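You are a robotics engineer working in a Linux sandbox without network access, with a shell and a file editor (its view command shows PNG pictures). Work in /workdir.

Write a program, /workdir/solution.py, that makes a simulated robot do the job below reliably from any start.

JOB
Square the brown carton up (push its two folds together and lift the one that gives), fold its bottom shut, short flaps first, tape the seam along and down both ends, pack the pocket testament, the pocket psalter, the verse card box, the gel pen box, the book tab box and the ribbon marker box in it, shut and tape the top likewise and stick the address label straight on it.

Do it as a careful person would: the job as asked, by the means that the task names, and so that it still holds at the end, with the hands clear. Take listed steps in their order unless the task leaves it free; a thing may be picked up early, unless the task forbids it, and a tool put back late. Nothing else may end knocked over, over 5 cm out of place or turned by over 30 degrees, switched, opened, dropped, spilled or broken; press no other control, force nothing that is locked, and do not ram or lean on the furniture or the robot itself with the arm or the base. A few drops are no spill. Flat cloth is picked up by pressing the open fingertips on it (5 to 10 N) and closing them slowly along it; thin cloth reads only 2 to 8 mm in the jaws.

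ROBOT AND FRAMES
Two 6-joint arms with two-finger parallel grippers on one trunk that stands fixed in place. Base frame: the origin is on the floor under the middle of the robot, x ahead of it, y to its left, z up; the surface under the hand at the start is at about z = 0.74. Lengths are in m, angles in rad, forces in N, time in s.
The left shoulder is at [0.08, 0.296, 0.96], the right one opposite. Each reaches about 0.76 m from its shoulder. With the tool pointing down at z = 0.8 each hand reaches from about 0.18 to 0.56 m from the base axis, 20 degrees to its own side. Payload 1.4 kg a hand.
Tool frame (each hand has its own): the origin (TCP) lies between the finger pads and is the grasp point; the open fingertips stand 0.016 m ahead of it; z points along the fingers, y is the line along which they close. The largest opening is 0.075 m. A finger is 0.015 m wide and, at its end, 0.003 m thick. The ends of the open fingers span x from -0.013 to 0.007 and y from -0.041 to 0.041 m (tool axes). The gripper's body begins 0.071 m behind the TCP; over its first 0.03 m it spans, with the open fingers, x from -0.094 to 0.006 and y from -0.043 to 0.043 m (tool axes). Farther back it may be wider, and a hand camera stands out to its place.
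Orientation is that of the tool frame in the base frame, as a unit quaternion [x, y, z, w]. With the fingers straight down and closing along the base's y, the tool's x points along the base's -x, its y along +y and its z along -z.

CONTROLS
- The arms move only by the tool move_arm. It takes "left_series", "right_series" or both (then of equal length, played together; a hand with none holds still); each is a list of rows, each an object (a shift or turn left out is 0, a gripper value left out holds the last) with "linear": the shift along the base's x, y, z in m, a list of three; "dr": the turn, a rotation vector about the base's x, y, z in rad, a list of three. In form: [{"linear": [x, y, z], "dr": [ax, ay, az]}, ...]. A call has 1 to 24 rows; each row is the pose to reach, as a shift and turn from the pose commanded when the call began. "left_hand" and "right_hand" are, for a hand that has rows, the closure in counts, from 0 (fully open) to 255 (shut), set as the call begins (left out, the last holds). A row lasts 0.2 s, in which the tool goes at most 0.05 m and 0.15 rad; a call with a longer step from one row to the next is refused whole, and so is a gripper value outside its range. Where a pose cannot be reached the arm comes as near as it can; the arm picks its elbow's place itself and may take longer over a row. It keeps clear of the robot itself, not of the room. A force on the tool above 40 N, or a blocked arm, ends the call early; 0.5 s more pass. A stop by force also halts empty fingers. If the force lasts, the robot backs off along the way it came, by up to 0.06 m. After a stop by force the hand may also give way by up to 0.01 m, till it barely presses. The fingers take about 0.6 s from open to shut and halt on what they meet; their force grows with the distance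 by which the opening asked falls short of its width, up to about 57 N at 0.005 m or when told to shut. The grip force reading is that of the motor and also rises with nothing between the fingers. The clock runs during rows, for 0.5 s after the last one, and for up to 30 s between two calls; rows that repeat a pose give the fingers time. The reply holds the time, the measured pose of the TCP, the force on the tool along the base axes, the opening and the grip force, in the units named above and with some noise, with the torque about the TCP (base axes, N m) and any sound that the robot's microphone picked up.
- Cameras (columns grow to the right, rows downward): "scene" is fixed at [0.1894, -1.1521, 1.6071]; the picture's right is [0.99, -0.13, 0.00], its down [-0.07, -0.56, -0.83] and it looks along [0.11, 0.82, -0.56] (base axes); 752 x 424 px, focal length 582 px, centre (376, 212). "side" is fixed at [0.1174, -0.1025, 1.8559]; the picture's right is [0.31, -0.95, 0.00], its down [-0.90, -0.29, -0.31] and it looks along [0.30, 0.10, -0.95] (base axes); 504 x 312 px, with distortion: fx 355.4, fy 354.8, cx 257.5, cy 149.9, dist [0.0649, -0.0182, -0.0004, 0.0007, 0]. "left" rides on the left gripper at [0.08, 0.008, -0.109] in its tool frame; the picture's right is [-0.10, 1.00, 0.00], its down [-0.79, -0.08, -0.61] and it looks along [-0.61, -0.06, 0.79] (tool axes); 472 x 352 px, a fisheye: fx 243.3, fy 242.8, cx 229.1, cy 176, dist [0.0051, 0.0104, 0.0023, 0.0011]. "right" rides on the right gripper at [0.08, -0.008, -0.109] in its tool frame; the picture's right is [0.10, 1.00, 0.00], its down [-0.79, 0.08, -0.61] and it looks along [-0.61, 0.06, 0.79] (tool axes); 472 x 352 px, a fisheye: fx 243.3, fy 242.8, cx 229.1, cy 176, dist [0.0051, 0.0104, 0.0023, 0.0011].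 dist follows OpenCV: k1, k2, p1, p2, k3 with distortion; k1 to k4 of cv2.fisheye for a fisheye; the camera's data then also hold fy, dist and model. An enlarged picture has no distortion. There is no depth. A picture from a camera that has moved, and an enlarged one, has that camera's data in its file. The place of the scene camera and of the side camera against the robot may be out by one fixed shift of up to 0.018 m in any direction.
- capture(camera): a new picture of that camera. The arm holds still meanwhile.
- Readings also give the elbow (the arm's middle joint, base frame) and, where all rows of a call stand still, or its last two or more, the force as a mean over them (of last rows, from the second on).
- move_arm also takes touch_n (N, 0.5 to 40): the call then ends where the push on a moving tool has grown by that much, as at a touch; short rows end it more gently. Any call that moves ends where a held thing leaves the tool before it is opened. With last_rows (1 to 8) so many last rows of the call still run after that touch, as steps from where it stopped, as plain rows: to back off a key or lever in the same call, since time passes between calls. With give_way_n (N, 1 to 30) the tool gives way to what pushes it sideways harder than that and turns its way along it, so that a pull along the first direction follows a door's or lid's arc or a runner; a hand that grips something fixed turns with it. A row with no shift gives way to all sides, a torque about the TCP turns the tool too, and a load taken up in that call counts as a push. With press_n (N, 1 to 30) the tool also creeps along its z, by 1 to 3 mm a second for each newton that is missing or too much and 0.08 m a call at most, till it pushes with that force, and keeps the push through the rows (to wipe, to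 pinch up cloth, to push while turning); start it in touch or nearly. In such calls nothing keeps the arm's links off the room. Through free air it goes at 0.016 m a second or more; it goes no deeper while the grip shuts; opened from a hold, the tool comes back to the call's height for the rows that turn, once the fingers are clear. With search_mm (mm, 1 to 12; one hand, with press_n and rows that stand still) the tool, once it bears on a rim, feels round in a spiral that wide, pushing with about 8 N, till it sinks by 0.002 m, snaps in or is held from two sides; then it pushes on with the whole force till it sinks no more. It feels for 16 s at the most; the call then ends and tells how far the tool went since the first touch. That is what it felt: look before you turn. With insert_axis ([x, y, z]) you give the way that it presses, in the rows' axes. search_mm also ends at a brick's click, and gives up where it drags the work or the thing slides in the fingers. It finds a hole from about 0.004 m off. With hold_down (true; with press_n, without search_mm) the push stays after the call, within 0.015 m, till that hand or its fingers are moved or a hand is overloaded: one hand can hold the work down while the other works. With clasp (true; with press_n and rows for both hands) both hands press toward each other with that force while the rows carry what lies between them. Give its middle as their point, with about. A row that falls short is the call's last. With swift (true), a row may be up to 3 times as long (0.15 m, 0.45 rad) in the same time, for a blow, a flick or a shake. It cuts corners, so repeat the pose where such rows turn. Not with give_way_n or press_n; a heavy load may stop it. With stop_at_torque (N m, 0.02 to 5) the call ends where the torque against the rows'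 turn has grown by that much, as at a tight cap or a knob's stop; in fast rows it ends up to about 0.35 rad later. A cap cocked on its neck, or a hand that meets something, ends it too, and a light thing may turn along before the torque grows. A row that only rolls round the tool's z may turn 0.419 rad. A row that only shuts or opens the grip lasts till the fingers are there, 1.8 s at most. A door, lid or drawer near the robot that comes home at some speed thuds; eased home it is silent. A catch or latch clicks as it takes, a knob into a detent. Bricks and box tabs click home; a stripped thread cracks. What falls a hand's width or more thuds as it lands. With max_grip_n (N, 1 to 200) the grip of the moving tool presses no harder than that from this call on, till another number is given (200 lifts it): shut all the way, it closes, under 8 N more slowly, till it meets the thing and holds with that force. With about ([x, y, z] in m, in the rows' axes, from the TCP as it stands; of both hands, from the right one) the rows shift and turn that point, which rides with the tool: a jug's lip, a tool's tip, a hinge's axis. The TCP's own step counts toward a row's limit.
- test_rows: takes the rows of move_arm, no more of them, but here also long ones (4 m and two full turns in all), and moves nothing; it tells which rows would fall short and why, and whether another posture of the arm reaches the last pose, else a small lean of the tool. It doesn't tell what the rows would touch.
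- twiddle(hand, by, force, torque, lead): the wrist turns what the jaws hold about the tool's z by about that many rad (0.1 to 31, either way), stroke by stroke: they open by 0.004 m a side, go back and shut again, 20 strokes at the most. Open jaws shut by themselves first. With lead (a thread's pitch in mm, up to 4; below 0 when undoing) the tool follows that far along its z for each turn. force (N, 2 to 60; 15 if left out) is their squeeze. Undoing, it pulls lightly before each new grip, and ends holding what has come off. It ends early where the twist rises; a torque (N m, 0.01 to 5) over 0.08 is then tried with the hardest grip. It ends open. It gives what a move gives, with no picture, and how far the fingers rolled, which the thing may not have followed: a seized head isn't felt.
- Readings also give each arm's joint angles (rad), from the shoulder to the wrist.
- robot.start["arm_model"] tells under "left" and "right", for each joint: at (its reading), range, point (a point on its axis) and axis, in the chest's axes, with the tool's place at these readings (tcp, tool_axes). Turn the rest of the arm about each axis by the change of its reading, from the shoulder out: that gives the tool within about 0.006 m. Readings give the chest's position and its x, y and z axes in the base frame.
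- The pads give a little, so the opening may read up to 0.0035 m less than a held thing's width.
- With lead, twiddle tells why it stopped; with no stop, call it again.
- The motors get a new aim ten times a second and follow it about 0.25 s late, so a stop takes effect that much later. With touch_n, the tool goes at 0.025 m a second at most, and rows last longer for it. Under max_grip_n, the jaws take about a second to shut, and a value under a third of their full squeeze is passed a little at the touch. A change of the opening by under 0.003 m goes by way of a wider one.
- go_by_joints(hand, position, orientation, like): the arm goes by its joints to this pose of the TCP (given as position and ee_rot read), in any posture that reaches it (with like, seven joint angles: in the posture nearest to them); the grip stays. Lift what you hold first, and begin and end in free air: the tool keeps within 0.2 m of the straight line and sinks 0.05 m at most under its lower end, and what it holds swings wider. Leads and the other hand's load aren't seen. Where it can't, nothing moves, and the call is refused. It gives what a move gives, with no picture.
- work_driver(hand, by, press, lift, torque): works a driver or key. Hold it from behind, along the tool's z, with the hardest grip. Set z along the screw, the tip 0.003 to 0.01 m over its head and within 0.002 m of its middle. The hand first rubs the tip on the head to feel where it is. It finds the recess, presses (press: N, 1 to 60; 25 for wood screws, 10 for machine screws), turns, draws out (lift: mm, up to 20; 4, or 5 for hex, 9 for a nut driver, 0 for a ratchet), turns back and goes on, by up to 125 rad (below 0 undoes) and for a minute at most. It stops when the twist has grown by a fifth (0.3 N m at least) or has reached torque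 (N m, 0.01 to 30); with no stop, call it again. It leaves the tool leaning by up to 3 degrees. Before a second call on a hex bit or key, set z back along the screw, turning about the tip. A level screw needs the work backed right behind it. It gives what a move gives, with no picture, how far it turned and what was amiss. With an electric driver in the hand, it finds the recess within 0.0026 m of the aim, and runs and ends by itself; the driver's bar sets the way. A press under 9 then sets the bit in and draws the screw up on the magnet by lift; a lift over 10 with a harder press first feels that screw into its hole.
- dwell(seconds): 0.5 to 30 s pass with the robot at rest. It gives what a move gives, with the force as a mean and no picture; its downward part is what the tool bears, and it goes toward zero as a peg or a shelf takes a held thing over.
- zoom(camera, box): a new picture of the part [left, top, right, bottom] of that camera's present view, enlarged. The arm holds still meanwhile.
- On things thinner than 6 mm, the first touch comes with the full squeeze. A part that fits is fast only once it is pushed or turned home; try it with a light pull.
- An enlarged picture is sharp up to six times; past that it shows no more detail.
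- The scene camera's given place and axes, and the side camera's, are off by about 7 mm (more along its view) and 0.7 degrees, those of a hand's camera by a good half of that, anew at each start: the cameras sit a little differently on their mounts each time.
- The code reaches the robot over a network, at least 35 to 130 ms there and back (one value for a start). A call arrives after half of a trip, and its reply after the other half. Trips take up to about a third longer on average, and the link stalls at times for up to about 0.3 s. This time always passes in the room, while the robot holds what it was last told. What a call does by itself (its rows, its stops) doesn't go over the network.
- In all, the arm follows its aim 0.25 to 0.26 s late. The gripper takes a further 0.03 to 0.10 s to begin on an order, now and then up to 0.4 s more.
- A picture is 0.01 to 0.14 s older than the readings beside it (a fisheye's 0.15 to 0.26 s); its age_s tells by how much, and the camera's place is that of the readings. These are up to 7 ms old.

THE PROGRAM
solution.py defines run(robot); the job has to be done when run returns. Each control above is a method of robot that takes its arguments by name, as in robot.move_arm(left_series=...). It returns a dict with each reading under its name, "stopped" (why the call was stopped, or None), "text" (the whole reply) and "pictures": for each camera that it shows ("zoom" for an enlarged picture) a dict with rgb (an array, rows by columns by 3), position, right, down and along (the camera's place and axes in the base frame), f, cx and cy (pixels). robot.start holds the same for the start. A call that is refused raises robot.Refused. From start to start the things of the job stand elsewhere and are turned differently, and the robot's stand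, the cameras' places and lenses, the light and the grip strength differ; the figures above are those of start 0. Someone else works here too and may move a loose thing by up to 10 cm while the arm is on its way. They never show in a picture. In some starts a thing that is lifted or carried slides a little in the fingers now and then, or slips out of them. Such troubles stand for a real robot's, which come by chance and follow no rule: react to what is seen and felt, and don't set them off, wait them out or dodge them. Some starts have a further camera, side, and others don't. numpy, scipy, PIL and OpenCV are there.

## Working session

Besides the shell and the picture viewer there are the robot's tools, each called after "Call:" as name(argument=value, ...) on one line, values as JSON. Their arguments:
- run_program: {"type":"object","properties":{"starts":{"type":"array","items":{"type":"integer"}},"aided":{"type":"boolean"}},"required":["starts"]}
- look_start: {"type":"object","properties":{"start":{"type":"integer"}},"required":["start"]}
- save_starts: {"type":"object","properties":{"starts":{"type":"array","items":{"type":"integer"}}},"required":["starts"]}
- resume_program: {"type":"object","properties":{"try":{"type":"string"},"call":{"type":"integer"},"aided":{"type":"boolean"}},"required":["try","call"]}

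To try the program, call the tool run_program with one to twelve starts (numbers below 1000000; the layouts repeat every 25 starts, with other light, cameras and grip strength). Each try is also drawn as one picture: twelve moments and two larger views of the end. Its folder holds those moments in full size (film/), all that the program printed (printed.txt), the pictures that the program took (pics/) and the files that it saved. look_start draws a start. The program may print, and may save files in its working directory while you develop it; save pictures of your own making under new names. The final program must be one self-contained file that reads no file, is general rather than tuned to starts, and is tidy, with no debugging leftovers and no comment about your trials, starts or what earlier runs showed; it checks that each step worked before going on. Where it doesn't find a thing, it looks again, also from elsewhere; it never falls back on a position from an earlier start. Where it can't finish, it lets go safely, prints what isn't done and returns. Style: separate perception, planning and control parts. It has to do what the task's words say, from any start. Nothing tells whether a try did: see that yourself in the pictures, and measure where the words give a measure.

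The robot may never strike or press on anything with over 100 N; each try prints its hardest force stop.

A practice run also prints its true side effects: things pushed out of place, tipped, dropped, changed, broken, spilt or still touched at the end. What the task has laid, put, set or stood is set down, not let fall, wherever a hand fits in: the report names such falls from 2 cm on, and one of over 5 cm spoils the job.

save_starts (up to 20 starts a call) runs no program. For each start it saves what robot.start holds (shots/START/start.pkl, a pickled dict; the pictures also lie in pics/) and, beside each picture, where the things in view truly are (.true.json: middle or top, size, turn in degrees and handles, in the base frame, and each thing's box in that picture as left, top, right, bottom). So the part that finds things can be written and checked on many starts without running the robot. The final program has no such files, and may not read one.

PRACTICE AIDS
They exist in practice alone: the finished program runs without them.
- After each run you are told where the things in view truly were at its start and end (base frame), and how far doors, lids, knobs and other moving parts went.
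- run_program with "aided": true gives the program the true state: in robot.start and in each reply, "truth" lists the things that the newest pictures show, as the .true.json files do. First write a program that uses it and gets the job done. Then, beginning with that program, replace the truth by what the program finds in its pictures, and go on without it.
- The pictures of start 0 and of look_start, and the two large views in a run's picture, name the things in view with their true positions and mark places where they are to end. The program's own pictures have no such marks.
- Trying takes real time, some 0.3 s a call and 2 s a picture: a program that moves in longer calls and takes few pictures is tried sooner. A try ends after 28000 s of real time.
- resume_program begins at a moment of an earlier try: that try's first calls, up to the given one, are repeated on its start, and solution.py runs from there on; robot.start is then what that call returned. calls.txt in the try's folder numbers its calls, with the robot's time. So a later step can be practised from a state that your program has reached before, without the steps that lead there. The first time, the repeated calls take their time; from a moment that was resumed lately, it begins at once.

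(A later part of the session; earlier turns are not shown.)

```bash
cd /workdir; cat src/42_fitting.py src/50_planning.py
```

```text
def search(views, model, guess, reach, spin):
    """The pose on the table, near the guess, at which model(pose) best covers its colours."""
    rims = {}
    for solid in model(np.eye(4)):
        if solid.colour:
            u = np.linspace(-1, 1, 5)
            rim = UNIT_DRUM[30::4] if solid.form == "drum" else np.vstack(
                [vec(u, -1, 1), vec(u, 1, 1), vec([-1, 1], 0, 1)])
            inner = place(solid.pose, rim * np.maximum(solid.half - 0.002, 0))
            rims[solid.colour] = np.vstack([rims.get(solid.colour, np.zeros((0, 3))), inner])
    points = np.vstack(list(rims.values()))
    middle = points.mean(0) * (1, 1, 0)
    outward = 0.012 + 0.1 * norm(points - middle).max()

    def pose(trials):
        return guess @ shift(middle + trials * (1, 1, 0)) @ Rz(trials[..., 2]) @ shift(-middle)

    def score(trials):
        total, poses = 0.0, pose(trials)
        for view in views:
            for colour, inner in rims.items():
                outer = inner + outward * unit((inner - inner.mean(0)) * (1, 1, 0))
                vote = (view.shade(colour) - 0.4) * view.clear
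                total += (sample(vote, view.project(place(poses, inner))).sum(1)
                          - 0.5 * sample(view.shade(colour), view.project(place(poses, outer))).sum(1))
        return total

    random, limit = np.random.default_rng(0), np.array([reach, reach, spin])
    trials = random.uniform(-limit, limit, (1 + int(80 * reach), 1000, 3))
    leads = np.vstack(trials)[np.argsort(np.hstack([score(batch) for batch in trials]))[-50:]]
    for spread in (0.015, 0.01, 0.007, 0.005, 0.003, 0.002):
        steps = random.normal(0, spread * np.array([1, 1, 20 / outward]), (15, *leads.shape))
        trials = np.clip([leads, *(leads + steps)], -limit, limit)
        scores = score(np.vstack(trials)).reshape(len(trials), -1)
        leads = trials[scores.argmax(0), np.arange(len(leads))]
    return pose(leads[scores.max(0).argmax()])


# Points of a model's outline, as weights of its corners, with the edges found for them.
Edges = namedtuple("Edges", "weights pixels normals sought")


def all_corners(solids):
    return np.concatenate([corners_of(solid) for solid in solids])


def outline(view, solids, colour):
    """The points at which that colour should end in the view, and the directions out of it."""
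    corners = all_corners(solids)
    pixels, basis = view.project(corners), np.eye(len(corners))
    weights, normals, first = [], [], 0
    for solid in solids:
        own = first + np.arange(len(corners_of(solid)))
        first = own[-1] + 1
        if solid.colour != colour:
            continue
        if solid.form == "sheet":       # its rim is dark, so only the face in view counts
            own = own[4:] if place(inverse(solid.pose), [origin(view.pose)])[0, 2] > 0 else own[:4]
        ring = own[cv2.convexHull(np.float32(pixels[own]), returnPoints=False)[:, 0]]
        for a, b in zip(ring, np.roll(ring, -1)):
            count = int(min(norm(pixels[b] - pixels[a]) / 5 + 0.5, norm(corners[b] - corners[a]) / 0.005))
            share = (np.arange(count)[:, None] + 0.5) / max(count, 1)
            weights.append((1 - share) * basis[a] + share * basis[b])
            normals.append(np.tile(unit(pixels[b] - pixels[a])[::-1] * (1, -1), (count, 1)))
    weights, normals = np.vstack(weights), np.vstack(normals)
    probes = view.project(weights @ corners)[None] + np.array([-5, 2, 4, 7])[:, None, None] * normals
    faces = [s._replace(half=s.half * (1, 1, s.form != "sheet")) for s in solids if s.colour == colour]
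    free = (sample(view.mask(faces), probes[2:]).max(0) < 0.5) & (sample(view.clear, probes).min(0) > 0.5)
    return weights[free], normals[free]


def find_edges(view, solids, reach):
    """Look across the model's outline, up to reach pixels far, for where its colours do end."""
    corners, found, sought = all_corners(solids), [], 0
    across = np.arange(-reach - 4, reach + 4.1, 0.5)
    for colour in {solid.colour for solid in solids} - {None}:
        weights, normals = outline(view, solids, colour)
        if not len(weights):
            continue
        lines = view.project(weights @ corners)[:, None] + across[:, None] * normals[:, None]
        sums = np.cumsum(sample(view.shade(colour), lines), 1)
        drop = (2 * sums[:, 8:-8] - sums[:, 2:-14] - sums[:, 14:-2]) / 6
        rows, best = np.arange(len(lines)), (drop - 0.15 * np.abs(across[8:-8]) / reach).argmax(1)
        window = lines[rows[:, None], best[:, None] + np.arange(2, 16)]
        rgb = sample(view.rgb, window)
        strength = rgb.mean(-1) if colour == "white" else np.ptp(rgb, axis=-1)
        slope = np.maximum(-np.diff(strength), 1e-3)[..., None] ** 2
        pixels = (slope * (window[:, 1:] + window[:, :-1]) / 2).sum(1) / slope.sum(1)
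        good = (drop[rows, best] > 0.5) & (sample(view.clear, window).min(1) > 0.5)
        found.append((weights[good], pixels[good], normals[good]))
        sought += len(lines)
    nothing = (np.zeros((0, len(corners))), np.zeros((0, 2)), np.zeros((0, 2)))
    return Edges(*(np.vstack(column) for column in zip(nothing, *found)), sought)


def misfit(view, edges, corners, pose=None):
    return ((view.project(edges.weights @ corners, pose) - edges.pixels) * edges.normals).sum(1)


def refine(views, model, spread, reaches=(12, 6, 4)):
    """The small changes x for which model(x) fits the edges, and the share of them that agree."""
    x = np.zeros(len(spread))
    for reach in reaches:
        edges = [find_edges(view, model(x), reach) for view in views]

        def residuals(x):
            corners = all_corners(model(x))
            return np.concatenate([misfit(*pair, corners) for pair in zip(views, edges)] + [x / spread])

        fit = least_squares(residuals, x, x_scale=spread, loss="cauchy", f_scale=reach / 4, max_nfev=15)
        x = fit.x
    return x, (np.abs(fit.fun[:-len(x)]) < 3).sum() / max(sum(e.sought for e in edges), 25)


def nudged(pose, x):
    return pose @ at(x[0], x[1]) @ Rz(x[2])


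def locate(views, model, guess, reach, spin):
    """The pose of a rigid thing that lies on the table, and how well it fits (0 to 1)."""
    pose = search(views, model, guess, reach, spin)
    x, quality = refine(views, lambda x: model(nudged(pose, x)), [0.01, 0.01, 5])
    return nudged(pose, x), quality


def flat_solids(ground):
    """The upper layer of the flat carton, and what sticks out of the lower one."""
    solids = Carton(ground).solids()
    return solids[3:9] + [flap._replace(pose=flap.pose @ at(y=0.033), half=flap.half - vec(y=0.039))
                          for flap in solids[1:3]]


def calibrate(views, guess):
    """Both arms' errors and the flat carton's pose, such that all views of it agree."""
    spread = np.r_[Arm.ERROR_SPREAD, Arm.ERROR_SPREAD, 0.1, 0.1, 20]

    def unpack(x):
        return {"left": Arm("left", x[:18]), "right": Arm("right", x[18:36])}, nudged(guess, x[36:])

    def residuals(x):
        arms, ground = unpack(x)
        corners = all_corners(flat_solids(ground))
        misfits = np.concatenate([misfit(view, found, corners, view.pose_on(arms[view.hand]))
                                  for view, found in zip(views, edges)])
        return np.r_[0.3 * misfits / (1 + (4 * misfits / reach) ** 2) ** 0.4, x / spread]

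    x = np.zeros(len(spread))
    grounds = [search([view], flat_solids, guess, 0.07, 15) for view in views]
    for reach in (25, 14, 7, 4, 3):
        edges = [find_edges(view, flat_solids(ground), reach) for view, ground in zip(views, grounds)]
        x = least_squares(residuals, x, x_scale=spread, max_nfev=8).x
        arms, ground = unpack(x)
        grounds = [ground] * len(views)
        for view in views:
            view.pose = view.pose_on(arms[view.hand])
    corners = all_corners(flat_solids(ground))
    qualities = [(np.abs(misfit(view, found, corners)) < 2).sum() / max(found.sought, 25)
                 for view, found in zip(views, edges)]
    return arms, ground, np.array(qualities)
# ======================================================================================
# Planning: clearances, routes and the tuning of manoeuvres
# ======================================================================================

@dataclass
class Move:
    """Paths of one or both hands, played together."""

    paths: dict
    step: float = 0.04                                  # the longest shift in one row
    rest: int = 0                                       # rows of standing still at the end
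    opening: dict = field(default_factory=dict)         # set as the move begins
    touch: tuple = ()                                   # what fingertips and load may touch
    ignore: tuple = ()                                  # what moves along, or is gone by then

    def of(self, hand):
        """One hand's share of the move."""
        return replace(self, paths={hand: self.paths[hand]},
                       opening={h: width for h, width in self.opening.items() if h == hand})


def gaps(centres, radii, solids):
    """The clearance between balls (... x n x 3) and the nearest solid."""
    nearest = np.full(centres.shape[:-1], 1.0)
    for solid in solids:
        local = np.abs((centres - origin(solid.pose)) @ solid.pose[:3, :3])
        if solid.form == "drum":
            local = vec(np.hypot(local[..., 0], local[..., 1]), 0, local[..., 2])
        beyond = local - solid.half
        nearest = np.minimum(nearest, norm(np.maximum(beyond, 0)) + np.minimum(beyond.max(-1), 0))
    return nearest - radii


def ball_gaps(a, a_radii, b, b_radii):
    squares = (a * a).sum(-1)[..., None] + (b * b).sum(-1)[..., None, :]
    distances = np.sqrt(np.maximum(squares - 2 * a @ np.swapaxes(b, -1, -2), 0))
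    return (distances - a_radii[:, None] - b_radii).min((-1, -2))


def filling_balls(solids):
    centres, radii = [np.zeros((0, 3))], []
    for solid in solids:
        radius = max(solid.half.min(), 0.01)
        spans = np.maximum(solid.half - radius, 0) * (0.8 if solid.form == "drum" else 1.0)
        axes = [np.linspace(-span, span, 1 + int(np.ceil(span / radius / 1.5))) for span in spans]
        grid = np.stack(np.meshgrid(*axes), -1).reshape(-1, 3)
        centres.append(place(solid.pose, grid))
        radii += [radius] * len(grid)
    return np.concatenate(centres), np.array(radii)


class Planner:
    """Rates moves by their room: 1 or more is comfortable, under 0 collides or is out of reach."""

    JOINT_ROOM, FREE_ROOM, WORK_ROOM, ARM_ROOM, SELF_ROOM = 0.1, 0.02, 0.008, 0.05, 0.02

    def __init__(self, world):
        self.world = world
        self.obstacles = world.obstacles()
        self.loads = {hand: filling_balls(world.load.get(hand, ())) for hand in HANDS}
        self.tools = {hand: world.tool(hand) for hand in HANDS}
        self.random = np.random.default_rng(0)

    def rooms(self, move, tools, opening):
        """The room of each pose (columns) in each respect (rows)."""
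        near = [s for name, group in self.obstacles.items() for s in group
                if name in move.touch and name not in move.ignore]
        far = [s for name, group in self.obstacles.items() for s in group
               if name not in move.touch + move.ignore]
        rows, true, nominal = [], [], []
        for hand, arm in self.world.arms.items():
            poses = path(move.paths.get(hand, tools[hand]))
            q, joint_room = arm.posture(poses)
            load, load_radii = self.loads[hand]
            balls = np.concatenate([arm.balls(q, opening[hand]), place(poses, load)], 1)
            radii = np.r_[BALL_RADIUS, load_radii]
            true += [balls, radii]
            nominal += [arm.balls(q, opening[hand], true=False), BALL_RADIUS]
            if hand in move.paths:
                held = np.arange(len(BALL_RADIUS), len(radii))
                whole, body, limb, tool = ((balls[:, part], radii[part]) for part in (
                    np.r_[MOVING_BALLS, held], BODY_BALLS, LIMB_BALLS, np.r_[TOOL_BALLS, held]))
                free = np.c_[gaps(*whole, far + STAND), gaps(*nominal[-2:], STAND)[:, MOVING_BALLS]]
                rows += [joint_room / self.JOINT_ROOM, free.min(-1) / self.FREE_ROOM,
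                         gaps(*body, near).min(-1) / self.WORK_ROOM,
                         ball_gaps(*limb, *tool) / self.SELF_ROOM]
        return np.array(rows + [np.minimum(ball_gaps(*true), ball_gaps(*nominal)) / self.ARM_ROOM])

    def rate(self, moves):
        """The least room of a manoeuvre, and a cost that sums up what is lacking."""
        tools, opening = dict(self.tools), dict(self.world.opening)
        least = []
        for move in moves.values():
            opening.update(move.opening)
            least += list(self.rooms(move, tools, opening).min(1))
            tools.update({hand: path(poses)[-1] for hand, poses in move.paths.items()})
        return min(least), (np.maximum(1 - np.array(least), 0) ** 2).sum()

    def descend(self, rate, starts, spread, low, high, rounds):
        """Random descent on the cost until the room is comfortable; gives room and argument."""
        room, cost, best = min(((*rate(x), x) for x in starts), key=lambda result: result[1])
        for _ in range(rounds):
            if room >= 0.95:
                break
            chosen = self.random.random(len(best)) < max(0.4, 1.5 / len(best))
            size = 10 ** self.random.uniform(-1.3, 0)
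            x = np.clip(best + size * chosen * self.random.normal(0, spread, len(best)), low, high)
            result = rate(x)
            if result[1] < cost:
                (room, cost), best = result, x
        return room, best

    def tune(self, build, rounds=250, **ranges):
        """The manoeuvre build(**values) with most room; ranges are (preferred, low, high)."""
        preferred, low, high = np.array(list(ranges.values()), float).T

        def rate(x):
            room, cost = self.rate(build(**dict(zip(ranges, x))))
            return room, cost + 0.3 * (((x - preferred) / (high - low)) ** 2).sum()

        room, best = self.descend(rate, [preferred], (high - low) / 2, low, high, rounds)
        values = dict(zip(ranges, best))
        return Plan(room, values, build(**values))

    def route(self, hand, goal, opening):
        """A path through free air from where the hand is to the goal."""
        arm = self.world.arms[hand]
        first, last = arm.posture(path(self.tools[hand], goal))[0]
        opening = {**self.world.opening, hand: max(opening, self.world.opening[hand])}
        ends = self.rooms(Move({hand: path(self.tools[hand], goal)}), self.tools, opening)

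        def through(vias):
            corners = np.vstack([first, vias.reshape(2, 6), last])
            marks = np.r_[0, np.cumsum(np.abs(np.diff(corners, axis=0) * LEVERS).max(1) + 1e-6)]
            along = np.linspace(0, marks[-1], 2 + int(marks[-1] / 0.02))
            q = np.stack([np.interp(along, marks, joint) for joint in corners.T], 1)
            return arm.tool(q, sag=0.0), along

        def rate(vias):
            poses, along = through(vias)
            # Close to the ends no more room is asked for than the ends themselves have.
            asked = np.minimum(ends[:, :1] + 6 * along, ends[:, 1:] + 6 * (along[-1] - along))
            room = self.rooms(Move({hand: poses}), self.tools, opening) + 1 - np.minimum(asked, 1)
            return room.min(), (np.maximum(1 - room, 0) ** 2).sum() + along[-1]

        straight = np.linspace(first, last, 4)[1:3]
        starts = [(straight + lift * RAISE).ravel() for lift in (0, 0.2, 0.4, 0.7)]
        low, high = np.tile(JOINT_LOW + 0.1, 2), np.tile(JOINT_HIGH - 0.1, 2)
        room, vias = self.descend(rate, np.clip(starts, low, high), 0.6, low, high, 500)
        if room < 0.4:
            raise Setback(f"the {hand} hand has no free way")
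        return through(vias)[0][1:]


Plan = namedtuple("Plan", "room values moves")
LEVERS = np.array([0.45, 0.45, 0.35, 0.25, 0.2, 0.15])      # how far a joint's turn moves the hand
RAISE = np.array([0, -1.0, 0, 0, 0, 0])                     # the joint motion that lifts the hand

GAZE = at(0.08, 0, -0.109) @ Ry(-17)        # the middle of what a hand's camera sees past the fingers


def plan_look(world, hand, target, distance, tilt, swing=0.0, roll=0.0):
    """Aim a hand's camera at a point, tilted from the vertical and swung out of the arm's plane."""
    outward = target - origin(world.arms[hand].foot)
    bearing = np.degrees(np.arctan2(outward[1], outward[0]))

    def build(distance, tilt, swing, roll):
        gaze = shift(target) @ Rz(bearing + swing) @ Ry(-tilt) @ DOWN @ at(z=-distance) @ Rz(roll)
        return {"hover": Move({hand: gaze @ inverse(GAZE)})}

    return Planner(world).tune(build, distance=(distance, distance - 0.06, distance + 0.1),
                               tilt=(tilt, tilt - 35, tilt + 35), swing=(swing, swing - 35, swing + 35),
                               roll=(roll, roll - 30, roll + 30))


# Distance, tilt, swing and roll of the left hand's looks at the flat carton that together
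# reveal the arm's errors; the right hand's are their mirror images.
CALIBRATION_LOOKS = ((0.27, 55, -50, 0), (0.3, 30, -25, 30), (0.27, 55, 0, 30), (0.35, 45, 25, 60),
                     (0.27, 55, -25, -60), (0.27, 45, -25, -90), (0.27, 45, 0, -30),
                     (0.27, 45, 50, -60), (0.27, 30, 75, -30))
```

```bash
cd /workdir; cat src/52_plan_carton.py src/54_plan_tape.py
```

```text
# ======================================================================================
# Planning: squaring, tumbling and shutting the carton
# ======================================================================================

WORK_PLACE = (0.40, -0.05, 3.0)     # x, y and yaw at which both hands reach the carton best
LEFT_FOLD = 0.114
CLASP = 11.0
FLAP_PUSH = 9.5
FLANKS = {"left": (-0.69, 0.17, -0.7), "right": (0, -0.15, -0.99)}     # in the tool frame
ROOF = 48                           # the angle at which folded long flaps come to rest
OVERFOLD = 153                      # a flap bent this far springs back to level


def wall_corner(angle):
    """Where the right fold is (y, z) when the short walls stand at that angle."""
    return -0.108 - 0.15 * cos(angle), 0.003 + 0.15 * sin(angle)


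def brace(ground, pitch, y=LEFT_FOLD, z=0.0):
    """The left hand's shut fingers, set on the table against the left fold."""
    return ground @ at(0, y, z + 0.005 * sin(pitch)) @ Rx(-35) @ Ry(-pitch) @ DOWN @ at(y=0.002) @ FROM_TIP


def prop(ground, y, z, roll, pitch, depth=0.0):
    """The right hand's shut fingers, their flank against the right fold."""
    return ground @ at(0, y, z) @ Rx(roll) @ Ry(-pitch) @ DOWN @ at(0, -0.003 - 0.18 * depth, depth) @ FROM_TIP


def plan_crack(world):
    """Push the folds together, ever harder, while lifting the right one; then work the creases."""
    ground, (left, right) = world.carton.ground, world.arms.values()
    work = dict(touch=("table",), ignore=("carton",))

    def build(left_pitch, right_pitch):
        def squeeze(lift, force):
            push = rotate(ground, unit(vec(0, 0.37, -lift - 0.005))) * force
            return {"left": left.pressing(brace(ground, left_pitch), -push),
                    "right": right.pressing(prop(ground, -0.256, 0.004 + lift, -5, right_pitch), push)}

        angle = np.r_[15:76:5, 70:29:-10]
        force = np.r_[np.interp(angle[:13], [15, 30, 50], [18, 12, 5]), [1] * 5]
        y, z = wall_corner(angle)
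        push = rotate(ground, unit(vec(0, LEFT_FOLD - y, 0.003 - z))) * force[:, None]
        share = (angle - 15) / 75
        arc = prop(ground, y - 0.001, z, -5 - 10 * share, right_pitch + (12 - right_pitch / 2) * share,
                   0.004 - 0.002 * share)
        return {"hover": Move({"left": brace(ground, left_pitch, 0.125, 0.05),
                               "right": prop(ground, -0.275, 0.06, 0, right_pitch)},
                              opening=dict.fromkeys(HANDS, 0.0)),
                "lower": Move({"left": brace(ground, left_pitch, z=0.012),
                               "right": prop(ground, -0.272, 0.004, 0, right_pitch)}, 0.02, **work),
                "brace": Move({"left": brace(ground, left_pitch, z=-0.001)}, 0.004, 1, **work),
                "meet": Move({"right": prop(ground, -0.253, 0.004, 0, right_pitch)}, 0.005, 1, **work),
                "load": Move(squeeze(0, 6), 0.008, **work),
                "lift": Move(squeeze(0.025, 14), 0.008, **work),
                "crack": Move(squeeze(0.025, 24), 0.006, 1, **work),
                "crease": Move({"left": left.pressing(brace(ground, left_pitch, z=0 * z), -push * (1, 1, 0)),
                                "right": right.pressing(arc, push)}, 0.016, **work),
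                "free": Move({"right": shift(rotate(ground, vec(0, -0.015, [0, 0.05]))) @ arc[-1]}, **work)}

    return Planner(world).tune(build, left_pitch=(0, 0, 25), right_pitch=(0, 0, 25))


def plan_raise(world):
    """Straddle the lifted fold and carry it past upright, so that it springs back square."""
    start, (left, right) = world.carton.ground, world.arms.values()
    first = world.carton.wall
    work = dict(touch=("table",), ignore=("carton",))

    def build(slide, left_pitch, right_pitch):
        end = on_table(start[0, 3], start[1, 3] - slide)

        def fork(ground, angle, roll, lift=0.0, back=0.0):
            y, z = wall_corner(angle)
            return (ground @ at(0, y + 0.043 - back, z + 0.002 + lift) @ Rx(roll) @ Ry(-right_pitch)
                    @ DOWN @ at(-0.004, -0.025) @ FROM_TIP)

        def over(angle, down, sideways=0.0):
            tool = fork(end, angle, np.interp(angle, [100, 135], [25, 10]))
            return {"right": right.pressing(tool, vec(0, sideways, -down))}

        up = np.linspace(first, 100, 24)
        ground = blend(start, end, np.interp(up, [55, 92], [0, 1]))
        lift = np.interp(up, [45, 55, 92, 100], [0, 0.008, 0.008, 0])
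        push = rotate(ground, vec(y=np.interp(up, [30, 50, 90], [2, 6, 4])))
        carry = fork(ground, up, 25, 0.005 + lift, np.interp(up, [60, 90], [-0.008, 0]))
        on, back = np.arange(103, 137, 3), np.arange(135, 89, -5)
        return {"hover": Move({"right": fork(start, first, 25, 0.04, 0.01)}, opening={"right": 0.05}, **work),
                "lower": Move({"right": fork(start, first, 25, 0.005, 0.01)}, 0.02, **work),
                "raise": Move({"left": left.pressing(brace(ground, left_pitch, z=lift), -push),
                               "right": right.pressing(carry, push)}, 0.01, 1, **work),
                "pin": Move(over(101, 13, 2.5), 0.005, 1, **work),
                "clear": Move({"left": at(0, [0.015, 0.05, 0.16], [0.015, 0.1, 0.14])
                               @ brace(end, left_pitch)}, **work),
                "over": Move(over(on, np.interp(on, [100, 135], [13, 10]),
                                  np.interp(on, [100, 120], [2.5, 0])), 0.012, 22, **work),
                "back": Move(over(back, np.interp(back, [90, 135], [1, 5])), 0.015, **work),
                "free": Move({"right": at(0, [-0.02, -0.1], 0.045) @ over(90, 0)["right"]}, 0.015, **work)}

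    wanted = float(np.clip(start[1, 3] - WORK_PLACE[1], 0.04, 0.07))
    return Planner(world).tune(build, slide=(wanted, 0.02, 0.09), left_pitch=(0, 0, 25),
                               right_pitch=(10, 5, 25))


def plan_carry(world, zone, tumbles):
    """Clasp the carton by its short walls and bring it to the work place.

    zone: the least and greatest x, then y, at which it may be set down.
    tumbles: 1 to give it a quarter turn on the way, top away from the robot, else 0.
    """
    carton = world.carton
    wall = HALF_LENGTH + BOARD / 2
    work = dict(ignore=("carton",))

    def build(x, y, yaw, height, left_dip, right_dip, left_cone, right_cone, cone_gain):
        goal = replace(carton, ground=on_table(x, y, yaw), tumbles=carton.tumbles + tumbles)
        grasps = {"left": (left_dip, left_cone), "right": (right_dip, right_cone)}

        def hands(share, gap=0.0, force=0.0, lift=0.0):
            share = np.asarray(share, float)
            body = at(z=lift) @ blend(carton.middle, goal.middle, share) @ Ry(90 * tumbles * share)
            paths = {}
            for hand, (dip, cone) in grasps.items():
                s = SIDE[hand]
                tool = (body @ at(0, s * (wall + np.asarray(gap)), height) @ Ry(dip - 90)
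                        @ Rx(s * (cone + cone_gain * share - 90)) @ Rz(90 * s) @ DOWN
                        @ at(-0.006) @ FROM_TIP)
                paths[hand] = world.arms[hand].pressing(tool, rotate(body, vec(y=-s * force)))
            return paths

        share = np.linspace(0, 1, 7)
        corners = np.concatenate([corners_of(solid) for solid in carton.solids()])
        swept = place(blend(carton.middle, goal.middle, share) @ Ry(90 * tumbles * share)
                      @ inverse(carton.middle), corners)
        lift = TABLE + 0.003 + 0.017 * tumbles - swept[..., 2].min(1)
        return {"hover": Move(hands(0, 0.03, lift=0.02), opening=dict.fromkeys(HANDS, 0.057)),
                "near": Move(hands(0, 0.012), 0.02, **work),
                "clasp": Move(hands(0, force=CLASP), 0.006, 2, **work),
                "turn": Move(hands(share, force=CLASP, lift=lift), 0.015, **work),
                "land": Move(hands(1, force=CLASP, lift=-0.001), 0.004, 1, **work),
                "free": Move(hands([1, 1], [0.015, 0.03], lift=[0.003, 0.03]), 0.012, **work)}

    x, y = np.clip(WORK_PLACE[:2], zone[::2], zone[1::2])
    standing = carton.tumbles % 2
    return Planner(world).tune(
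        build, 400, x=(x, *zone[:2]), y=(y, *zone[2:]), yaw=(WORK_PLACE[2], -3, 8),
        height=(0.005, -0.01, 0.012) if standing else (0.03, 0.01, 0.042),
        left_dip=(38, 10, 65), right_dip=(28, 10, 65), left_cone=(35, 25, 50),
        right_cone=(35, 25, 50), cone_gain=(5, -5, 20))


def on_short_flap(world, hand, angle, force=0.0, x=-0.015, radius=0.05, attitude=None):
    """A fingertip on the outside of the short flap on the hand's side."""
    s, angle, middle = SIDE[hand], np.asarray(angle, float), world.carton.middle
    along, out = vec(0, -s * sin(angle), cos(angle)), vec(0, s * cos(angle), sin(angle))
    spot = vec(x, s * HALF_LENGTH, SHORT_HINGE) + radius * along + 0.003 * out
    if attitude is None:
        attitude = Rx(-s * np.interp(angle, [0, 110, OVERFOLD], [42, 24, 8])) @ Ry(-11)
    push = -rotate(middle, out) * (np.clip(angle / 30, 0, 1) * force)[..., None]
    return world.arms[hand].pressing(middle @ shift(spot) @ attitude @ DOWN @ FROM_TIP, push)


def plan_short_flaps(world):
    """Fold the short flaps in.

    A short flap stays level only if it is bent far into the carton. Over the goods there is no
    room for that, so there the right one is pinned down until the near flap covers it.
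    """
    work = dict(ignore=("carton", "packed"))
    left, right = (partial(on_short_flap, world, hand) for hand in HANDS)
    fold, bend, back = np.linspace(-5, 108, 10), np.linspace(117, OVERFOLD, 5), [130, 110, 90, 90]
    out = at(z=[0, 0, 0, 0.105])

    def build(pin_x, pin_lean):
        moves = {"hover": Move({"left": at(y=0.03) @ left(0), "right": at(y=-0.03) @ right(0)},
                               opening=dict.fromkeys(HANDS, 0.0)),
                 "fold": Move({"left": left(fold, 3.5), "right": right(fold, 3.5)}, 0.01, **work)}
        if not world.packed:
            return {**moves,
                    "bend": Move({"left": left(bend, 3.5), "right": right(bend, 3.5)}, 0.012, 25, **work),
                    "out": Move({"left": out @ left(back), "right": out @ right(back)}, 0.03, **work)}
        pin = partial(right, x=pin_x, radius=0.055, attitude=Rx(pin_lean) @ Ry(-5) @ Rz(90))
        return {**moves,
                "bend": Move({"left": left(bend, 3.5)}, 0.012, 25, **work),
                "out": Move({"left": out @ left(back), "right": at(z=[0, 0, 0.04, 0.08]) @ right([80, 55, 55, 55])},
                            0.03, **work),
                "turn": Move({"right": at(z=[0.08, 0]) @ pin(52)}, **work),
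                "pin": Move({"right": pin([70, 90, 109, 109], [0, 2, 3, 12])}, 0.012, **work),
                "unpin": Move({"right": at(z=[0.01, 0.06, 0.125]) @ pin(109)}, 0.02, **work)}

    return Planner(world).tune(build, 30, pin_x=(0.028, 0.02, 0.04), pin_lean=(25, 12, 38))


def on_long_flap(world, hand, y, attitude, angle, force=0.0):
    """The left fingers on the near long flap, or the right ones on the far one.

    Two fingertips that face each other leave the empty carton in place. A lone one would slide
    down its flap, so there a slanted flank bears on the free edge until the tip takes over.
    """
    s, angle, middle = SIDE[hand], np.asarray(angle, float), world.carton.middle
    along, out = vec(s * sin(angle), 0, cos(angle)), vec(-s * cos(angle), 0, sin(angle))
    tip, steep = (FLAP - 0.019) * along + 0.004 * out, angle
    if world.packed:
        flank = unit(rotate(attitude, FLANKS[hand]) * (1, 0, 1))
        overlap = np.interp(angle, [0, 25], [0.032, 0.022])[..., None]
        tip = FLAP * along - overlap * flank + vec(-s * 0.004, 0, 0.003)
        tip += out * np.maximum(0.003 - (tip * out).sum(-1, keepdims=True), 0)
        steep = np.maximum(np.degrees(np.arccos(flank[..., 2])) - 8, angle)
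    push = vec(s * cos(steep), 0, -sin(steep)) * (np.clip(angle / 18, 0, 1) * force)[..., None]
    tool = middle @ at(-s * HALF_WIDTH, y, LONG_HINGE) @ shift(tip) @ attitude @ FROM_TIP
    return world.arms[hand].pressing(tool, rotate(middle, push))


def plan_long_flaps(world):
    """Fold the long flaps down; they spring back to lean toward each other like a roof."""
    work = dict(ignore=("carton", "packed"))
    near_y, far_y = (0.012, -0.025) if world.packed else (0.004, -0.004)

    def build(near_pitch, near_lean, far_pitch, far_lean):
        def hands(angle, force=0.0, lift=0.0):
            pitch = np.maximum(near_pitch, np.interp(angle, [45, 72, 90], [0, 18, 42]))
            near = on_long_flap(world, "left", near_y, Rx(-near_lean) @ Ry(-pitch) @ DOWN, angle, force)
            far = on_long_flap(world, "right", far_y, Rx(far_lean) @ Ry(-far_pitch) @ DOWN, angle, force)
            return {"left": at(z=lift) @ near, "right": at(z=lift) @ far}

        return {"hover": Move(hands(-14, lift=0.045), opening=dict.fromkeys(HANDS, 0.0)),
                "lower": Move(hands(-14), 0.015, **work),
                "fold": Move(hands(np.linspace(0, 90, 11), FLAP_PUSH), 0.008, **work),
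                "press": Move(hands(90, FLAP_PUSH + 5), 0.008, 20, **work),
                "free": Move(hands([75, 60, 45, 35, 35], lift=[0, 0, 0, 0.01, 0.06]), 0.015, **work)}

    near_pitch, far_pitch = ((3, -3, 9), (32, 26, 38)) if world.packed else ((42, 38, 50), (-12, -20, 0))
    return Planner(world).tune(build, 100, near_pitch=near_pitch, near_lean=(46, 38, 54),
                               far_pitch=far_pitch, far_lean=(52, 42, 60))
# ======================================================================================
# Planning: the tape gun
# ======================================================================================

GRIP_ALONG = -0.245                 # where the handle is held
WORK_PITCH = 142                    # the grip's pitch at which both end walls are within reach
END_WALL = HALF_LENGTH + BOARD / 2
STICK = 9.0                         # the roller's push that makes the tape stick


def gun_grip(pitch, along=0.0, across=0.0):
    """The tool in the gun's frame; at pitch 0 it points down on the lying gun."""
    return at(GRIP_ALONG + along, GUN_HANDLE_Y, across) @ Ry(-pitch) @ DOWN


def bearing_gun(world, gun, grip, force=(0, 0, 0), weight=GUN_WEIGHT):
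    """What to aim at so that the held gun gets to a pose and its roller exerts the force."""
    arm, (roller, balance) = world.arms["right"], place(inverse(grip), [(0, 0, 0), GUN_BALANCE])
    return arm.pressing(arm.pressing(gun @ grip, (0, 0, weight), balance), force, roller)


def reared(gun, angle, slide=0.0):
    """The lying gun with its handle raised by that angle, the roller's end still on the table."""
    foot = at(ROLLER, 0, -GUN_HALF_WIDTH)
    return gun @ at(slide) @ foot @ Ry(angle) @ inverse(foot)


def plan_take_gun(world):
    """Grip the handle lightly and rear the gun up, so that it swivels to the working grip."""
    gun, arm = world.gun, world.arms["right"]
    work = dict(touch=("table",), ignore=("gun",))

    def build(pitch, rear, slide):
        share = np.linspace(0, 1, 18)[1:]
        swivel = reared(gun, rear * share, slide * share) @ gun_grip(pitch + (WORK_PITCH - pitch) * share)
        return {"hover": Move({"right": at(z=0.07) @ gun @ gun_grip(pitch)}, opening={"right": 0.05}),
                "lower": Move({"right": gun @ gun_grip(pitch)}, 0.02, 1, touch=("table", "gun")),
                "swivel": Move({"right": arm.pressing(swivel, (0, 0, GUN_WEIGHT / 2))}, 0.015, 2, **work),
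                "lift": Move({"right": at(z=0.06) @ swivel[-1]}, 0.015, **work)}

    return Planner(world).tune(build, pitch=(20, 8, 35), rear=(62, 50, 76), slide=(0, -0.03, 0.08))


def plan_put_gun(world, home, held):
    """The reverse of taking it; held is the measured grip's pitch, along and across."""
    arm = world.arms["right"]
    work = dict(touch=("table",))

    def build(pitch, rear, slide):
        share = np.linspace(1, 0, 18)
        guns = reared(home, rear * share, slide * share)
        swivel = guns @ gun_grip(pitch + (held[0] - pitch) * share, *held[1:])
        return {"hover": Move({"right": bearing_gun(world, at(z=0.045) @ guns[0], gun_grip(*held))}),
                "land": Move({"right": swivel[0]}, 0.008, 2, **work),
                "swivel": Move({"right": arm.pressing(swivel, (0, 0, 1.5))}, 0.015, 2, **work),
                "free": Move({"right": at(z=0.08) @ swivel[-1]}, 0.03, opening={"right": 0.05}, **work)}

    return Planner(replace(world, load={})).tune(build, pitch=(20, 8, 35), rear=(62, 50, 76),
                                                 slide=(0, -0.03, 0.08))


def rolling(world, grip, stations, step=0.006, rest=0):
    """Lead the roller through stations (y, z, tilt, force y, force z) in the seam's plane."""
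    mouth = world.carton.mouth
    y, z, tilt, force_y, force_z = np.array(stations, float).T
    gun = mouth @ at(0, y, z) @ Ry(90) @ Rz(tilt)
    aim = bearing_gun(world, gun, grip, rotate(mouth, vec(0, force_y, force_z)))
    return Move({"right": aim}, step, rest, touch=("carton",))


def strip_end(world, grip, stations, run_tilt, end_tilt):
    """Along the seam, clear round the right edge and down the wall, where the blade is tipped in."""
    wall = -END_WALL - ROLLER
    lead = partial(rolling, world, grip)
    return {"lay": lead(stations + [(0.005 - END_WALL, ROLLER, run_tilt, 0, -STICK),
                                    (wall, ROLLER, end_tilt, 0, -2)]),
            "round": lead([(wall - 0.016, ROLLER - 0.004, end_tilt, 0, 0),
                           (wall - 0.014, -0.018, end_tilt, 0, 0)], 0.008),
            "meet": lead([(wall, -0.018, end_tilt, STICK, 0)], rest=1),
            "down": lead([(wall, -0.055, end_tilt, STICK, 0)], rest=1),
            "cut": lead([(wall, -0.058, 32, 5, 0)], 0.012, rest=1),
            "off": lead([(wall - 0.03, -0.05, 35, 0, 0), (wall - 0.025, 0.03, 45, 0, 0)], 0.02)}


def plan_tack(world, grip):
    """Two fingertips shut the long flaps while a short strip is laid toward the right."""
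    mouth, left = world.carton.mouth, world.arms["left"]

    def build(hold_y, hold_lean, start_y, run_tilt, end_tilt):
        def fingers(z, force):
            tool = mouth @ at(0, hold_y, z) @ Rx(-hold_lean) @ Rz(-90) @ DOWN @ FROM_TIP
            return left.pressing(tool, vec(z=-np.asarray(force)))

        return {"hover": Move({"left": fingers(0.085, 0)}, opening={"left": 0.066}),
                "hold": Move({"left": fingers([0.05, 0.025, 0], [0, 6, 16])}, 0.008, 1,
                             touch=("carton",)),
                "near": rolling(world, grip, [(start_y, 0.06, run_tilt, 0, 0)]),
                **strip_end(world, grip, [(start_y, ROLLER + 0.01, run_tilt, 0, 0),
                                          (start_y, ROLLER, run_tilt, 0, -STICK)], run_tilt, end_tilt)}

    shut = replace(world, carton=world.carton.with_upper_flaps(90, 90, 90, 90))
    return Planner(shut).tune(build, hold_y=(0.07, 0.04, 0.09), hold_lean=(35, 10, 55),
                              start_y=(-0.03, -0.06, 0), run_tilt=(45, 25, 60),
                              end_tilt=(57, 52, 65))


def plan_strip(world, grip):
    """The left hand steadies the carton while one strip is laid from wall to wall."""
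    mouth, left = world.carton.mouth, world.arms["left"]
    wall = END_WALL + ROLLER

    def build(hold_y, hold_yaw, hold_lean, start_tilt, run_tilt, end_tilt):
        spread = min(0.07, 0.024 / max(abs(sin(hold_yaw)), 0.1))

        def fingers(z, force):
            tool = mouth @ at(-0.058, hold_y, z) @ Rz(hold_yaw) @ Ry(-hold_lean) @ DOWN @ FROM_TIP
            return left.pressing(tool, vec(z=-np.asarray(force)))

        stations = [(END_WALL - 0.02, ROLLER, start_tilt + 8, 0, -STICK - 2)]
        return {"hover": Move({"left": fingers(0.04, 0)}, opening={"left": spread}),
                "hold": Move({"left": fingers([0.01, 0], [0, 21])}, 0.008, 1, touch=("carton",)),
                "near": rolling(world, grip, [(0, 0.05, run_tilt, 0, 0),
                                              (wall + 0.02, 0.035, start_tilt + 10, 0, 0),
                                              (wall + 0.02, -0.048, start_tilt, 0, 0)], 0.02),
                "set": rolling(world, grip, [(wall, -0.048, start_tilt, -6, 0)], rest=2),
                "up": rolling(world, grip, [(wall, -0.012, start_tilt, -6, 0)]),
                "crest": rolling(world, grip, [(wall, 0, start_tilt, -3.5, 0),
                                               (wall - 0.002, 0.009, start_tilt, -1.5, -3),
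                                               (END_WALL + 0.006, ROLLER, start_tilt, 0, -STICK - 2)]),
                **strip_end(world, grip, stations, run_tilt, end_tilt)}

    return Planner(world).tune(build, hold_y=(0.065, -0.02, 0.075), hold_yaw=(-30, -60, 10),
                               hold_lean=(70, 35, 72), start_tilt=(10, 5, 13),
                               run_tilt=(45, 25, 60), end_tilt=(57, 52, 65))
```

```bash
cd /workdir; cat src/56_plan_goods.py src/60_control.py src/70_job.py
```

```text
# ======================================================================================
# Planning: the goods and the label
# ======================================================================================

# The goods in the order of packing, each with the x of its pile at the carton's right end.
PILES = {"pocket testament": -0.030, "gel pen box": 0.036, "pocket psalter": -0.030,
         "ribbon marker box": 0.036, "verse card box": -0.030, "book tab box": 0.036}
FLOOR = 0.008                       # the carton's floor over the table
TIP_HEIGHT = 0.009                  # of the fingertips over the underside of what they hold


def item_grip(name, pitch, roll):
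    """The tool in the item's frame, leaning so that hand and camera fit into the carton."""
    along = max(0.012, ITEMS[name][0] / 2 - 0.035)
    return at(along, 0, TIP_HEIGHT) @ Rx(roll) @ Ry(-pitch) @ DOWN @ FROM_TIP


def plan_pick(world, name, rounds=60):
    planner, opening = Planner(world), min(FULL_OPENING, ITEMS[name][1] + 0.022)
    work = dict(touch=("table", *world.items), ignore=(name,))

    def tuned(ground):
        def build(pitch, roll):
            tool = ground @ item_grip(name, pitch, roll)
            return {"hover": Move({"left": at(z=0.05) @ tool}, opening={"left": opening}),
                    "lower": Move({"left": tool}, 0.015, 1, **work)}

        return planner.tune(build, rounds, pitch=(35, 30, 40), roll=(0, -4, 4))

    return max((tuned(world.items[name] @ Rz(yaw)) for yaw in (0, 180)), key=lambda plan: plan.room)


def drag_goal(world, name):
    """The nearest place with a free way to it at which an item can be picked up."""
    ground = world.items[name]
    others = [s for key, group in world.obstacles().items() if key not in (name, "table") for s in group]
    balls, radii = filling_balls(item_solids(name, ground))
    needed = min(0.008, gaps(balls, radii, others).min() - 0.001)
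    for length in np.arange(0.03, 0.26, 0.025):
        for bearing in range(0, 360, 20):
            way = length * vec(cos(bearing), sin(bearing))
            goal = shift(way) @ ground
            inward = way @ (vec(0.46, 0.28, TABLE) - origin(ground)) > 0
            swept = balls + np.linspace(0, way, 12)[:, None]
            if inward and gaps(swept, radii, others).min() >= needed:
                if plan_pick(replace(world, items={**world.items, name: goal}), name, 0).room > 0.9:
                    return shift(way + 0.006 * unit(way)) @ ground
    raise Setback(f"there is no way to bring the {name} within reach")


def plan_drag(world, name, goal):
    """Press the fingertips on an item and draw it over the table."""
    ground, arm = world.items[name], world.arms["left"]
    outward, way = origin(ground) - origin(arm.foot), origin(goal) - origin(ground)
    bearing = np.degrees(np.arctan2(outward[1], outward[0]))
    work = dict(touch=("table", *world.items), ignore=(name,))

    def build(pitch, yaw, short):
        def finger(share, z, force):
            tool = (shift(origin(ground) + share * way) @ Rz(bearing) @ at(-short, 0, ITEMS[name][2] + z)
                    @ Rz(yaw) @ Ry(-pitch) @ DOWN @ at(-0.006) @ FROM_TIP)
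            return {"left": arm.pressing(tool, force * (vec(z=-1) + 0.9 * share * unit(way)))}

        return {"hover": Move(finger(0, 0.04, 0), opening={"left": 0.016}),
                "press": Move(finger(0, 0, 5), 0.008, 1, **work),
                "draw": Move(finger(1, 0, 5), 0.01, 1, **work),
                "free": Move(finger(1, 0.05, 0), 0.015, **work)}

    return Planner(world).tune(build, pitch=(25, -10, 66), yaw=(0, -60, 60), short=(0, 0, 0.012))


def plan_stow(world, name, grip):
    """Lower the held item on its pile, the hand leaning away from the nearer long wall."""
    length, width = ITEMS[name][:2]
    pile_x = PILES[name]
    height = sum(ITEMS[other][2] for other in world.packed if PILES[other] == pile_x)
    floor = world.carton.ground @ at(z=FLOOR + height)
    nearest_end = length / 2 - HALF_LENGTH + 0.008
    inside = dict(touch=("carton", "table", "packed"))

    def build(y, lean, entry_x, entry_y, entry_lean):
        def tool(x, y, z, lean):
            return floor @ at(x, y, z + abs(sin(lean)) * width / 2) @ Ry(-lean) @ Rz(-90) @ grip

        lean *= np.sign(pile_x)
        rim = 2 * LONG_HINGE + FLAP - height
        way = blend(tool(entry_x, y + entry_y, rim + 0.025, entry_lean), tool(pile_x, y, 0.03, lean),
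                    np.linspace(0, 1, 9))
        return {"hover": Move({"left": way[0]}, **inside),
                "enter": Move({"left": way[1:]}, 0.02, **inside),
                "land": Move({"left": tool(pile_x, y, 0.002, lean)}, 0.007, 1, **inside),
                "free": Move({"left": way[::-1]}, 0.03, opening={"left": width + 0.007}, **inside)}

    plan = Planner(world).tune(build, y=(max(-0.052, nearest_end), nearest_end, -0.02), lean=(10, 0, 18),
                               entry_x=(pile_x / 3, -0.03, 0.03), entry_y=(0.005, 0, 0.04),
                               entry_lean=(5, -10, 25))
    return plan, floor @ at(pile_x, plan.values["y"]) @ Rz(90)


def plan_peel(world):
    """Pinch the label's free end, one finger over and one under it, and lift it off."""
    def build(pitch, yaw):
        def pinch(x, z):
            return {"right": world.feeder @ at(-0.03) @ Rz(yaw) @ at(x, 0, z) @ Ry(pitch - 90)
                    @ Rz(-90) @ DOWN @ FROM_TIP}

        return {"hover": Move(pinch(-0.04, 0.04), opening={"right": 0.031}),
                "enter": Move(pinch([-0.04, 0], 0), 0.01, 2, touch=("feeder",)),
                "peel": Move(pinch([0, 0.01, 0, 0], [0.02, 0.045, 0.08, 0.13]), 0.006,
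                             touch=("feeder",))}

    return Planner(world).tune(build, pitch=(30, 25, 48), yaw=(0, -35, 35))


LABEL_X = -0.039                    # the middle of the near long flap


def plan_label(world, pitch, yaw):
    """Lay the label along the near flap, far end first; the left hand presses it on."""
    mouth, left = world.carton.mouth, world.arms["left"]
    work = dict(touch=("carton",))

    def build(y, lean, forward):
        def lay(back, z):
            return {"right": mouth @ at(LABEL_X, y - 0.03) @ Rz(yaw) @ at(0, -np.asarray(back), z)
                    @ Rx(90 - pitch) @ DOWN @ FROM_TIP}

        def press(along, z, force):
            tool = (mouth @ at(LABEL_X, y + np.asarray(along), z) @ Rz(forward) @ Rx(-lean) @ Rz(-90)
                    @ DOWN @ FROM_TIP)
            return left.pressing(tool, vec(z=-np.asarray(force)))

        dabs = [press(along, [0.015, 0.004, 0.015], [0, 8, 0]) for along in (0.015, -0.01, -0.035)]
        return {"hover": Move({**lay(-0.015, 0.09), "left": press(0.13, 0.06, 0)},
                              opening={"left": 0.036}),
                "lay": Move(lay([-0.015, -0.005, 0], [0.045, 0.025, 0.005]), 0.007, 1, **work),
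                "press": Move({"left": press(0.038, [0.03, 0.004], [0, 8])}, 0.01, 1, **work),
                "open": Move(lay(0, 0.016), rest=3, opening={"right": 0.025}, **work),
                "out": Move(lay([0.045, 0.08, 0.15], [0.025, 0.035, 0.06]), 0.008, **work),
                "dab": Move({"left": path(press(0.038, 0.015, 0), *dabs)}, 0.008, **work),
                "free": Move({"left": press(0, 0.06, 0)}, **work)}

    return Planner(world).tune(build, y=(0, -0.03, 0.03), lean=(45, 30, 60), forward=(0, -10, 30))
# ======================================================================================
# Control
# ======================================================================================

class Control:
    """Plays moves on the robot and keeps the latest readings."""

    ROWS = 24

    def __init__(self, robot, world):
        self.robot, self.world = robot, world
        self.reply = robot.start
        self.heard = []
        for hand in HANDS:
            world.aim[hand] = self.reading(hand)

    def reading(self, hand):
        return tool_reading(self.reply, hand)

    def tool(self, hand):
        """Where the tool truly is, as far as the readings tell."""
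        return self.world.arms[hand].true(self.reading(hand))

    def tip(self, hand):
        return origin(self.tool(hand) @ inverse(FROM_TIP))

    def width(self, hand):
        return self.reply[f"{hand}_gripper_width"]

    def wait(self, seconds):
        self.reply = self.robot.dwell(seconds=seconds)

    def play(self, *moves, **options):
        """Play moves one after the other; a stop or a row that falls short is a setback."""
        self.heard = []
        for move in moves:
            arms, aim = self.world.arms, self.world.aim
            spin = min(0.13, 0.04 + 3 * move.step)
            true = subdivide({hand: path(self.world.tool(hand), poses)
                              for hand, poses in move.paths.items()}, move.step, spin)
            rows = subdivide({hand: path(aim[hand], arms[hand].reading(poses[1:]))
                              for hand, poses in true.items()}, 0.048, 0.145)
            rows = {hand: path(poses[1:], *[poses[-1]] * move.rest) for hand, poses in rows.items()}
            self.world.opening.update(move.opening)
            closures = {f"{hand}_hand": int(round(255 * (1 - opening / FULL_OPENING)))
                        for hand, opening in move.opening.items()}
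            for first in range(0, max(map(len, rows.values())), self.ROWS):
                batch = {hand: poses[first:first + self.ROWS] for hand, poses in rows.items()}
                self.send(batch, {**closures, **options})

    def send(self, rows, options):
        series = {}
        for hand, poses in rows.items():
            steps = zip(*difference(self.world.aim[hand], poses))
            series[f"{hand}_series"] = [{"linear": move.tolist(), "dr": spin.tolist()}
                                        for move, spin in steps]
        self.reply = self.robot.move_arm(**series, **options)
        lines = self.reply["text"].splitlines()
        for line in lines:
            if line.startswith("heard:"):
                self.heard += line[len("heard:"):].replace(",", " ").split()
        trouble = self.reply["stopped"] or next((l for l in lines if "out of reach" in l), None)
        for hand, poses in rows.items():
            self.world.aim[hand] = self.reading(hand) if trouble else poses[-1]
        if trouble:
            raise Setback(trouble)

    def grip(self, hand, force=200):
        """Shut the fingers with at most that force; gives the width of what they hold."""
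        still = Move({hand: self.world.tool(hand)}, rest=5, opening={hand: 0.0})
        self.play(still, max_grip_n=force)
        self.world.opening[hand] = self.width(hand)
        return self.width(hand)

    def release(self, hand, opening):
        self.play(Move({hand: self.world.tool(hand)}, rest=2, opening={hand: opening}),
                  max_grip_n=200)
        self.world.load.pop(hand, None)
# ======================================================================================
# The job
# ======================================================================================

LEAST_ROOM = -0.7       # the covering balls are this much more cautious than need be
SWIVEL_GRIP = 12
GUN_STANDBY = np.array([-0.75, -0.35, -0.35, 0.55, 0.0, 0.0])


class Job:
    def __init__(self, robot):
        self.world = World()
        self.control = Control(robot, self.world)
        self.zone = None
        self.gun_home = None
        self.held = None
        self.label_grip = None

    def steps(self):
        taping = [("take the tape gun", self.take_gun), ("tack the seam", self.tack),
                  ("tape the seam", self.tape), ("put the tape gun back", self.put_gun)]
        goods = [(f"pack the {name}", partial(self.pack, name)) for name in PILES]
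        return [("find the things", self.survey), ("square the carton", self.square),
                ("stand it bottom up", self.tumble), ("fold the bottom", self.fold), *taping,
                ("lay it down", self.tumble), ("stand it upright", self.tumble), *goods,
                ("fold the top", self.fold), *taping,
                ("peel the label", self.peel), ("stick the label on", self.stick)]

    # ---- moving about ----

    def go(self, move):
        """Bring the hands to the poses of a move, one after the other, through free air."""
        world, waiting = self.world, list(move.paths)
        for attempts_left in (2, 1, 0):
            for hand in list(waiting):
                opening = {h: width for h, width in move.opening.items() if h == hand}
                try:
                    way = Planner(world).route(hand, path(move.paths[hand])[0], opening.get(hand, 0))
                except Setback:
                    if attempts_left:
                        continue
                    raise
                self.control.play(Move({hand: way}, 0.048, opening=opening))
                waiting.remove(hand)

    def begin(self, plan):
        """Go to the start of a manoeuvre; gives its other moves."""
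        if plan.room < LEAST_ROOM:
            raise Setback("there is no room for the hands")
        moves = dict(plan.moves)
        self.go(moves.pop("hover"))
        return moves

    def stand_back(self):
        """Take both hands away from the carton, the empty ones facing it."""
        world = self.world
        for hand in HANDS:
            if hand == "right" and self.held is not None:
                self.go(Move({hand: world.arms[hand].tool(GUN_STANDBY)}))
            else:
                self.begin(plan_look(world, hand, origin(world.carton.middle), 0.42, 48))

    # ---- the carton ----

    def square(self):
        world, control = self.world, self.control
        control.play(*self.begin(plan_crack(world)).values())
        self.find_carton(replace(world.carton, wall=23))
        plan = plan_raise(world)
        control.play(*plan.moves.values())
        x, y, _ = origin(world.carton.ground)
        world.carton = Carton(on_table(x, y - plan.values["slide"]), wall=85)
        self.stand_back()
        self.find_carton(world.carton)

    def tumble(self):
        world = self.world
        plan = plan_carry(world, self.zone, 1)
        self.control.play(*self.begin(plan).values())
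        ground = on_table(*(plan.values[key] for key in ("x", "y", "yaw")))
        world.carton = replace(world.carton, ground=ground, tumbles=world.carton.tumbles + 1, wall=90)
        self.stand_back()
        self.find_carton(world.carton)

    def fold(self):
        world, control = self.world, self.control
        moves = self.begin(plan_short_flaps(world))
        unpin = moves.pop("unpin", None)
        control.play(*moves.values())
        world.carton = world.carton.with_upper_flaps(0, 0, 90, 90)
        hover, *moves = plan_long_flaps(world).moves.values()
        if unpin:
            self.go(hover.of("left"))
            control.play(*(replace(move.of("left"), rest=0) for move in moves[:3]), unpin)
            self.go(hover.of("right"))
            control.play(*(move.of("right") for move in moves[:3]), *moves[3:])
        else:
            self.go(hover)
            control.play(*moves)
        world.carton = world.carton.with_upper_flaps(ROOF, ROOF, 86, 86)
        self.stand_back()
        self.find_carton(world.carton)

    # ---- the tape ----

    def take_gun(self):
        world, control = self.world, self.control
        self.find_gun()
        moves = self.begin(plan_take_gun(world))
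        control.play(moves["lower"])
        control.grip("right", SWIVEL_GRIP)
        world.gun = None
        control.play(moves["swivel"])
        control.grip("right")
        self.held = (WORK_PITCH - 6, 0.0, 0.0)
        world.load["right"] = gun_solids(inverse(gun_grip(*self.held)))
        control.play(moves["lift"])
        self.measure_grip()

    def tack(self):
        world, control = self.world, self.control
        plan = plan_tack(world, gun_grip(*self.held))
        moves = self.begin(plan)
        control.play(moves.pop("hold"))
        world.carton = world.carton.with_upper_flaps(90, 90, 90, 90)
        self.go(moves.pop("near"))
        control.play(*moves.values(), plan.moves["hover"])
        self.stand_back()
        self.find_carton(world.carton)

    def tape(self):
        world, control = self.world, self.control
        self.measure_grip()
        plan = plan_strip(world, gun_grip(*self.held))
        moves = self.begin(plan)
        control.play(moves.pop("hold"))
        self.go(moves["near"])
        control.play(*moves.values(), plan.moves["hover"])
        self.stand_back()
        self.find_carton(world.carton)

    def put_gun(self):
        world, control = self.world, self.control
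        self.measure_grip()
        moves = self.begin(plan_put_gun(world, self.gun_home, self.held))
        control.play(moves["land"])
        control.grip("right", SWIVEL_GRIP)
        control.play(moves["swivel"])
        control.release("right", 0.05)
        world.gun, self.held = self.gun_home, None
        control.play(moves["free"])

    # ---- the goods and the label ----

    def pack(self, name):
        world, control = self.world, self.control
        self.find_item(name)
        plan = plan_pick(world, name)
        if plan.room < 0.3:
            goal = drag_goal(world, name)
            control.play(*self.begin(plan_drag(world, name, goal)).values())
            world.items[name] = goal
            self.find_item(name)
            plan = plan_pick(world, name)
        control.play(self.begin(plan)["lower"])
        control.grip("left", 20)
        grip = item_grip(name, plan.values["pitch"], 0)
        del world.items[name]
        world.load["left"] = item_solids(name, inverse(grip))
        control.play(Move(plan.moves["hover"].paths))
        plan, berth = plan_stow(world, name, grip)
        moves = self.begin(plan)
        control.play(moves["enter"], moves["land"])
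        control.release("left", moves["free"].opening["left"])
        world.packed[name] = berth
        control.play(moves["free"])

    def peel(self):
        world, control = self.world, self.control
        self.find_label()
        plan = plan_peel(world)
        moves = self.begin(plan)
        control.play(moves["enter"])
        control.grip("right", 20)
        control.play(moves["peel"])
        self.label_grip = plan.values

    def stick(self):
        self.control.play(*self.begin(plan_label(self.world, **self.label_grip)).values())
        self.stand_back()
```

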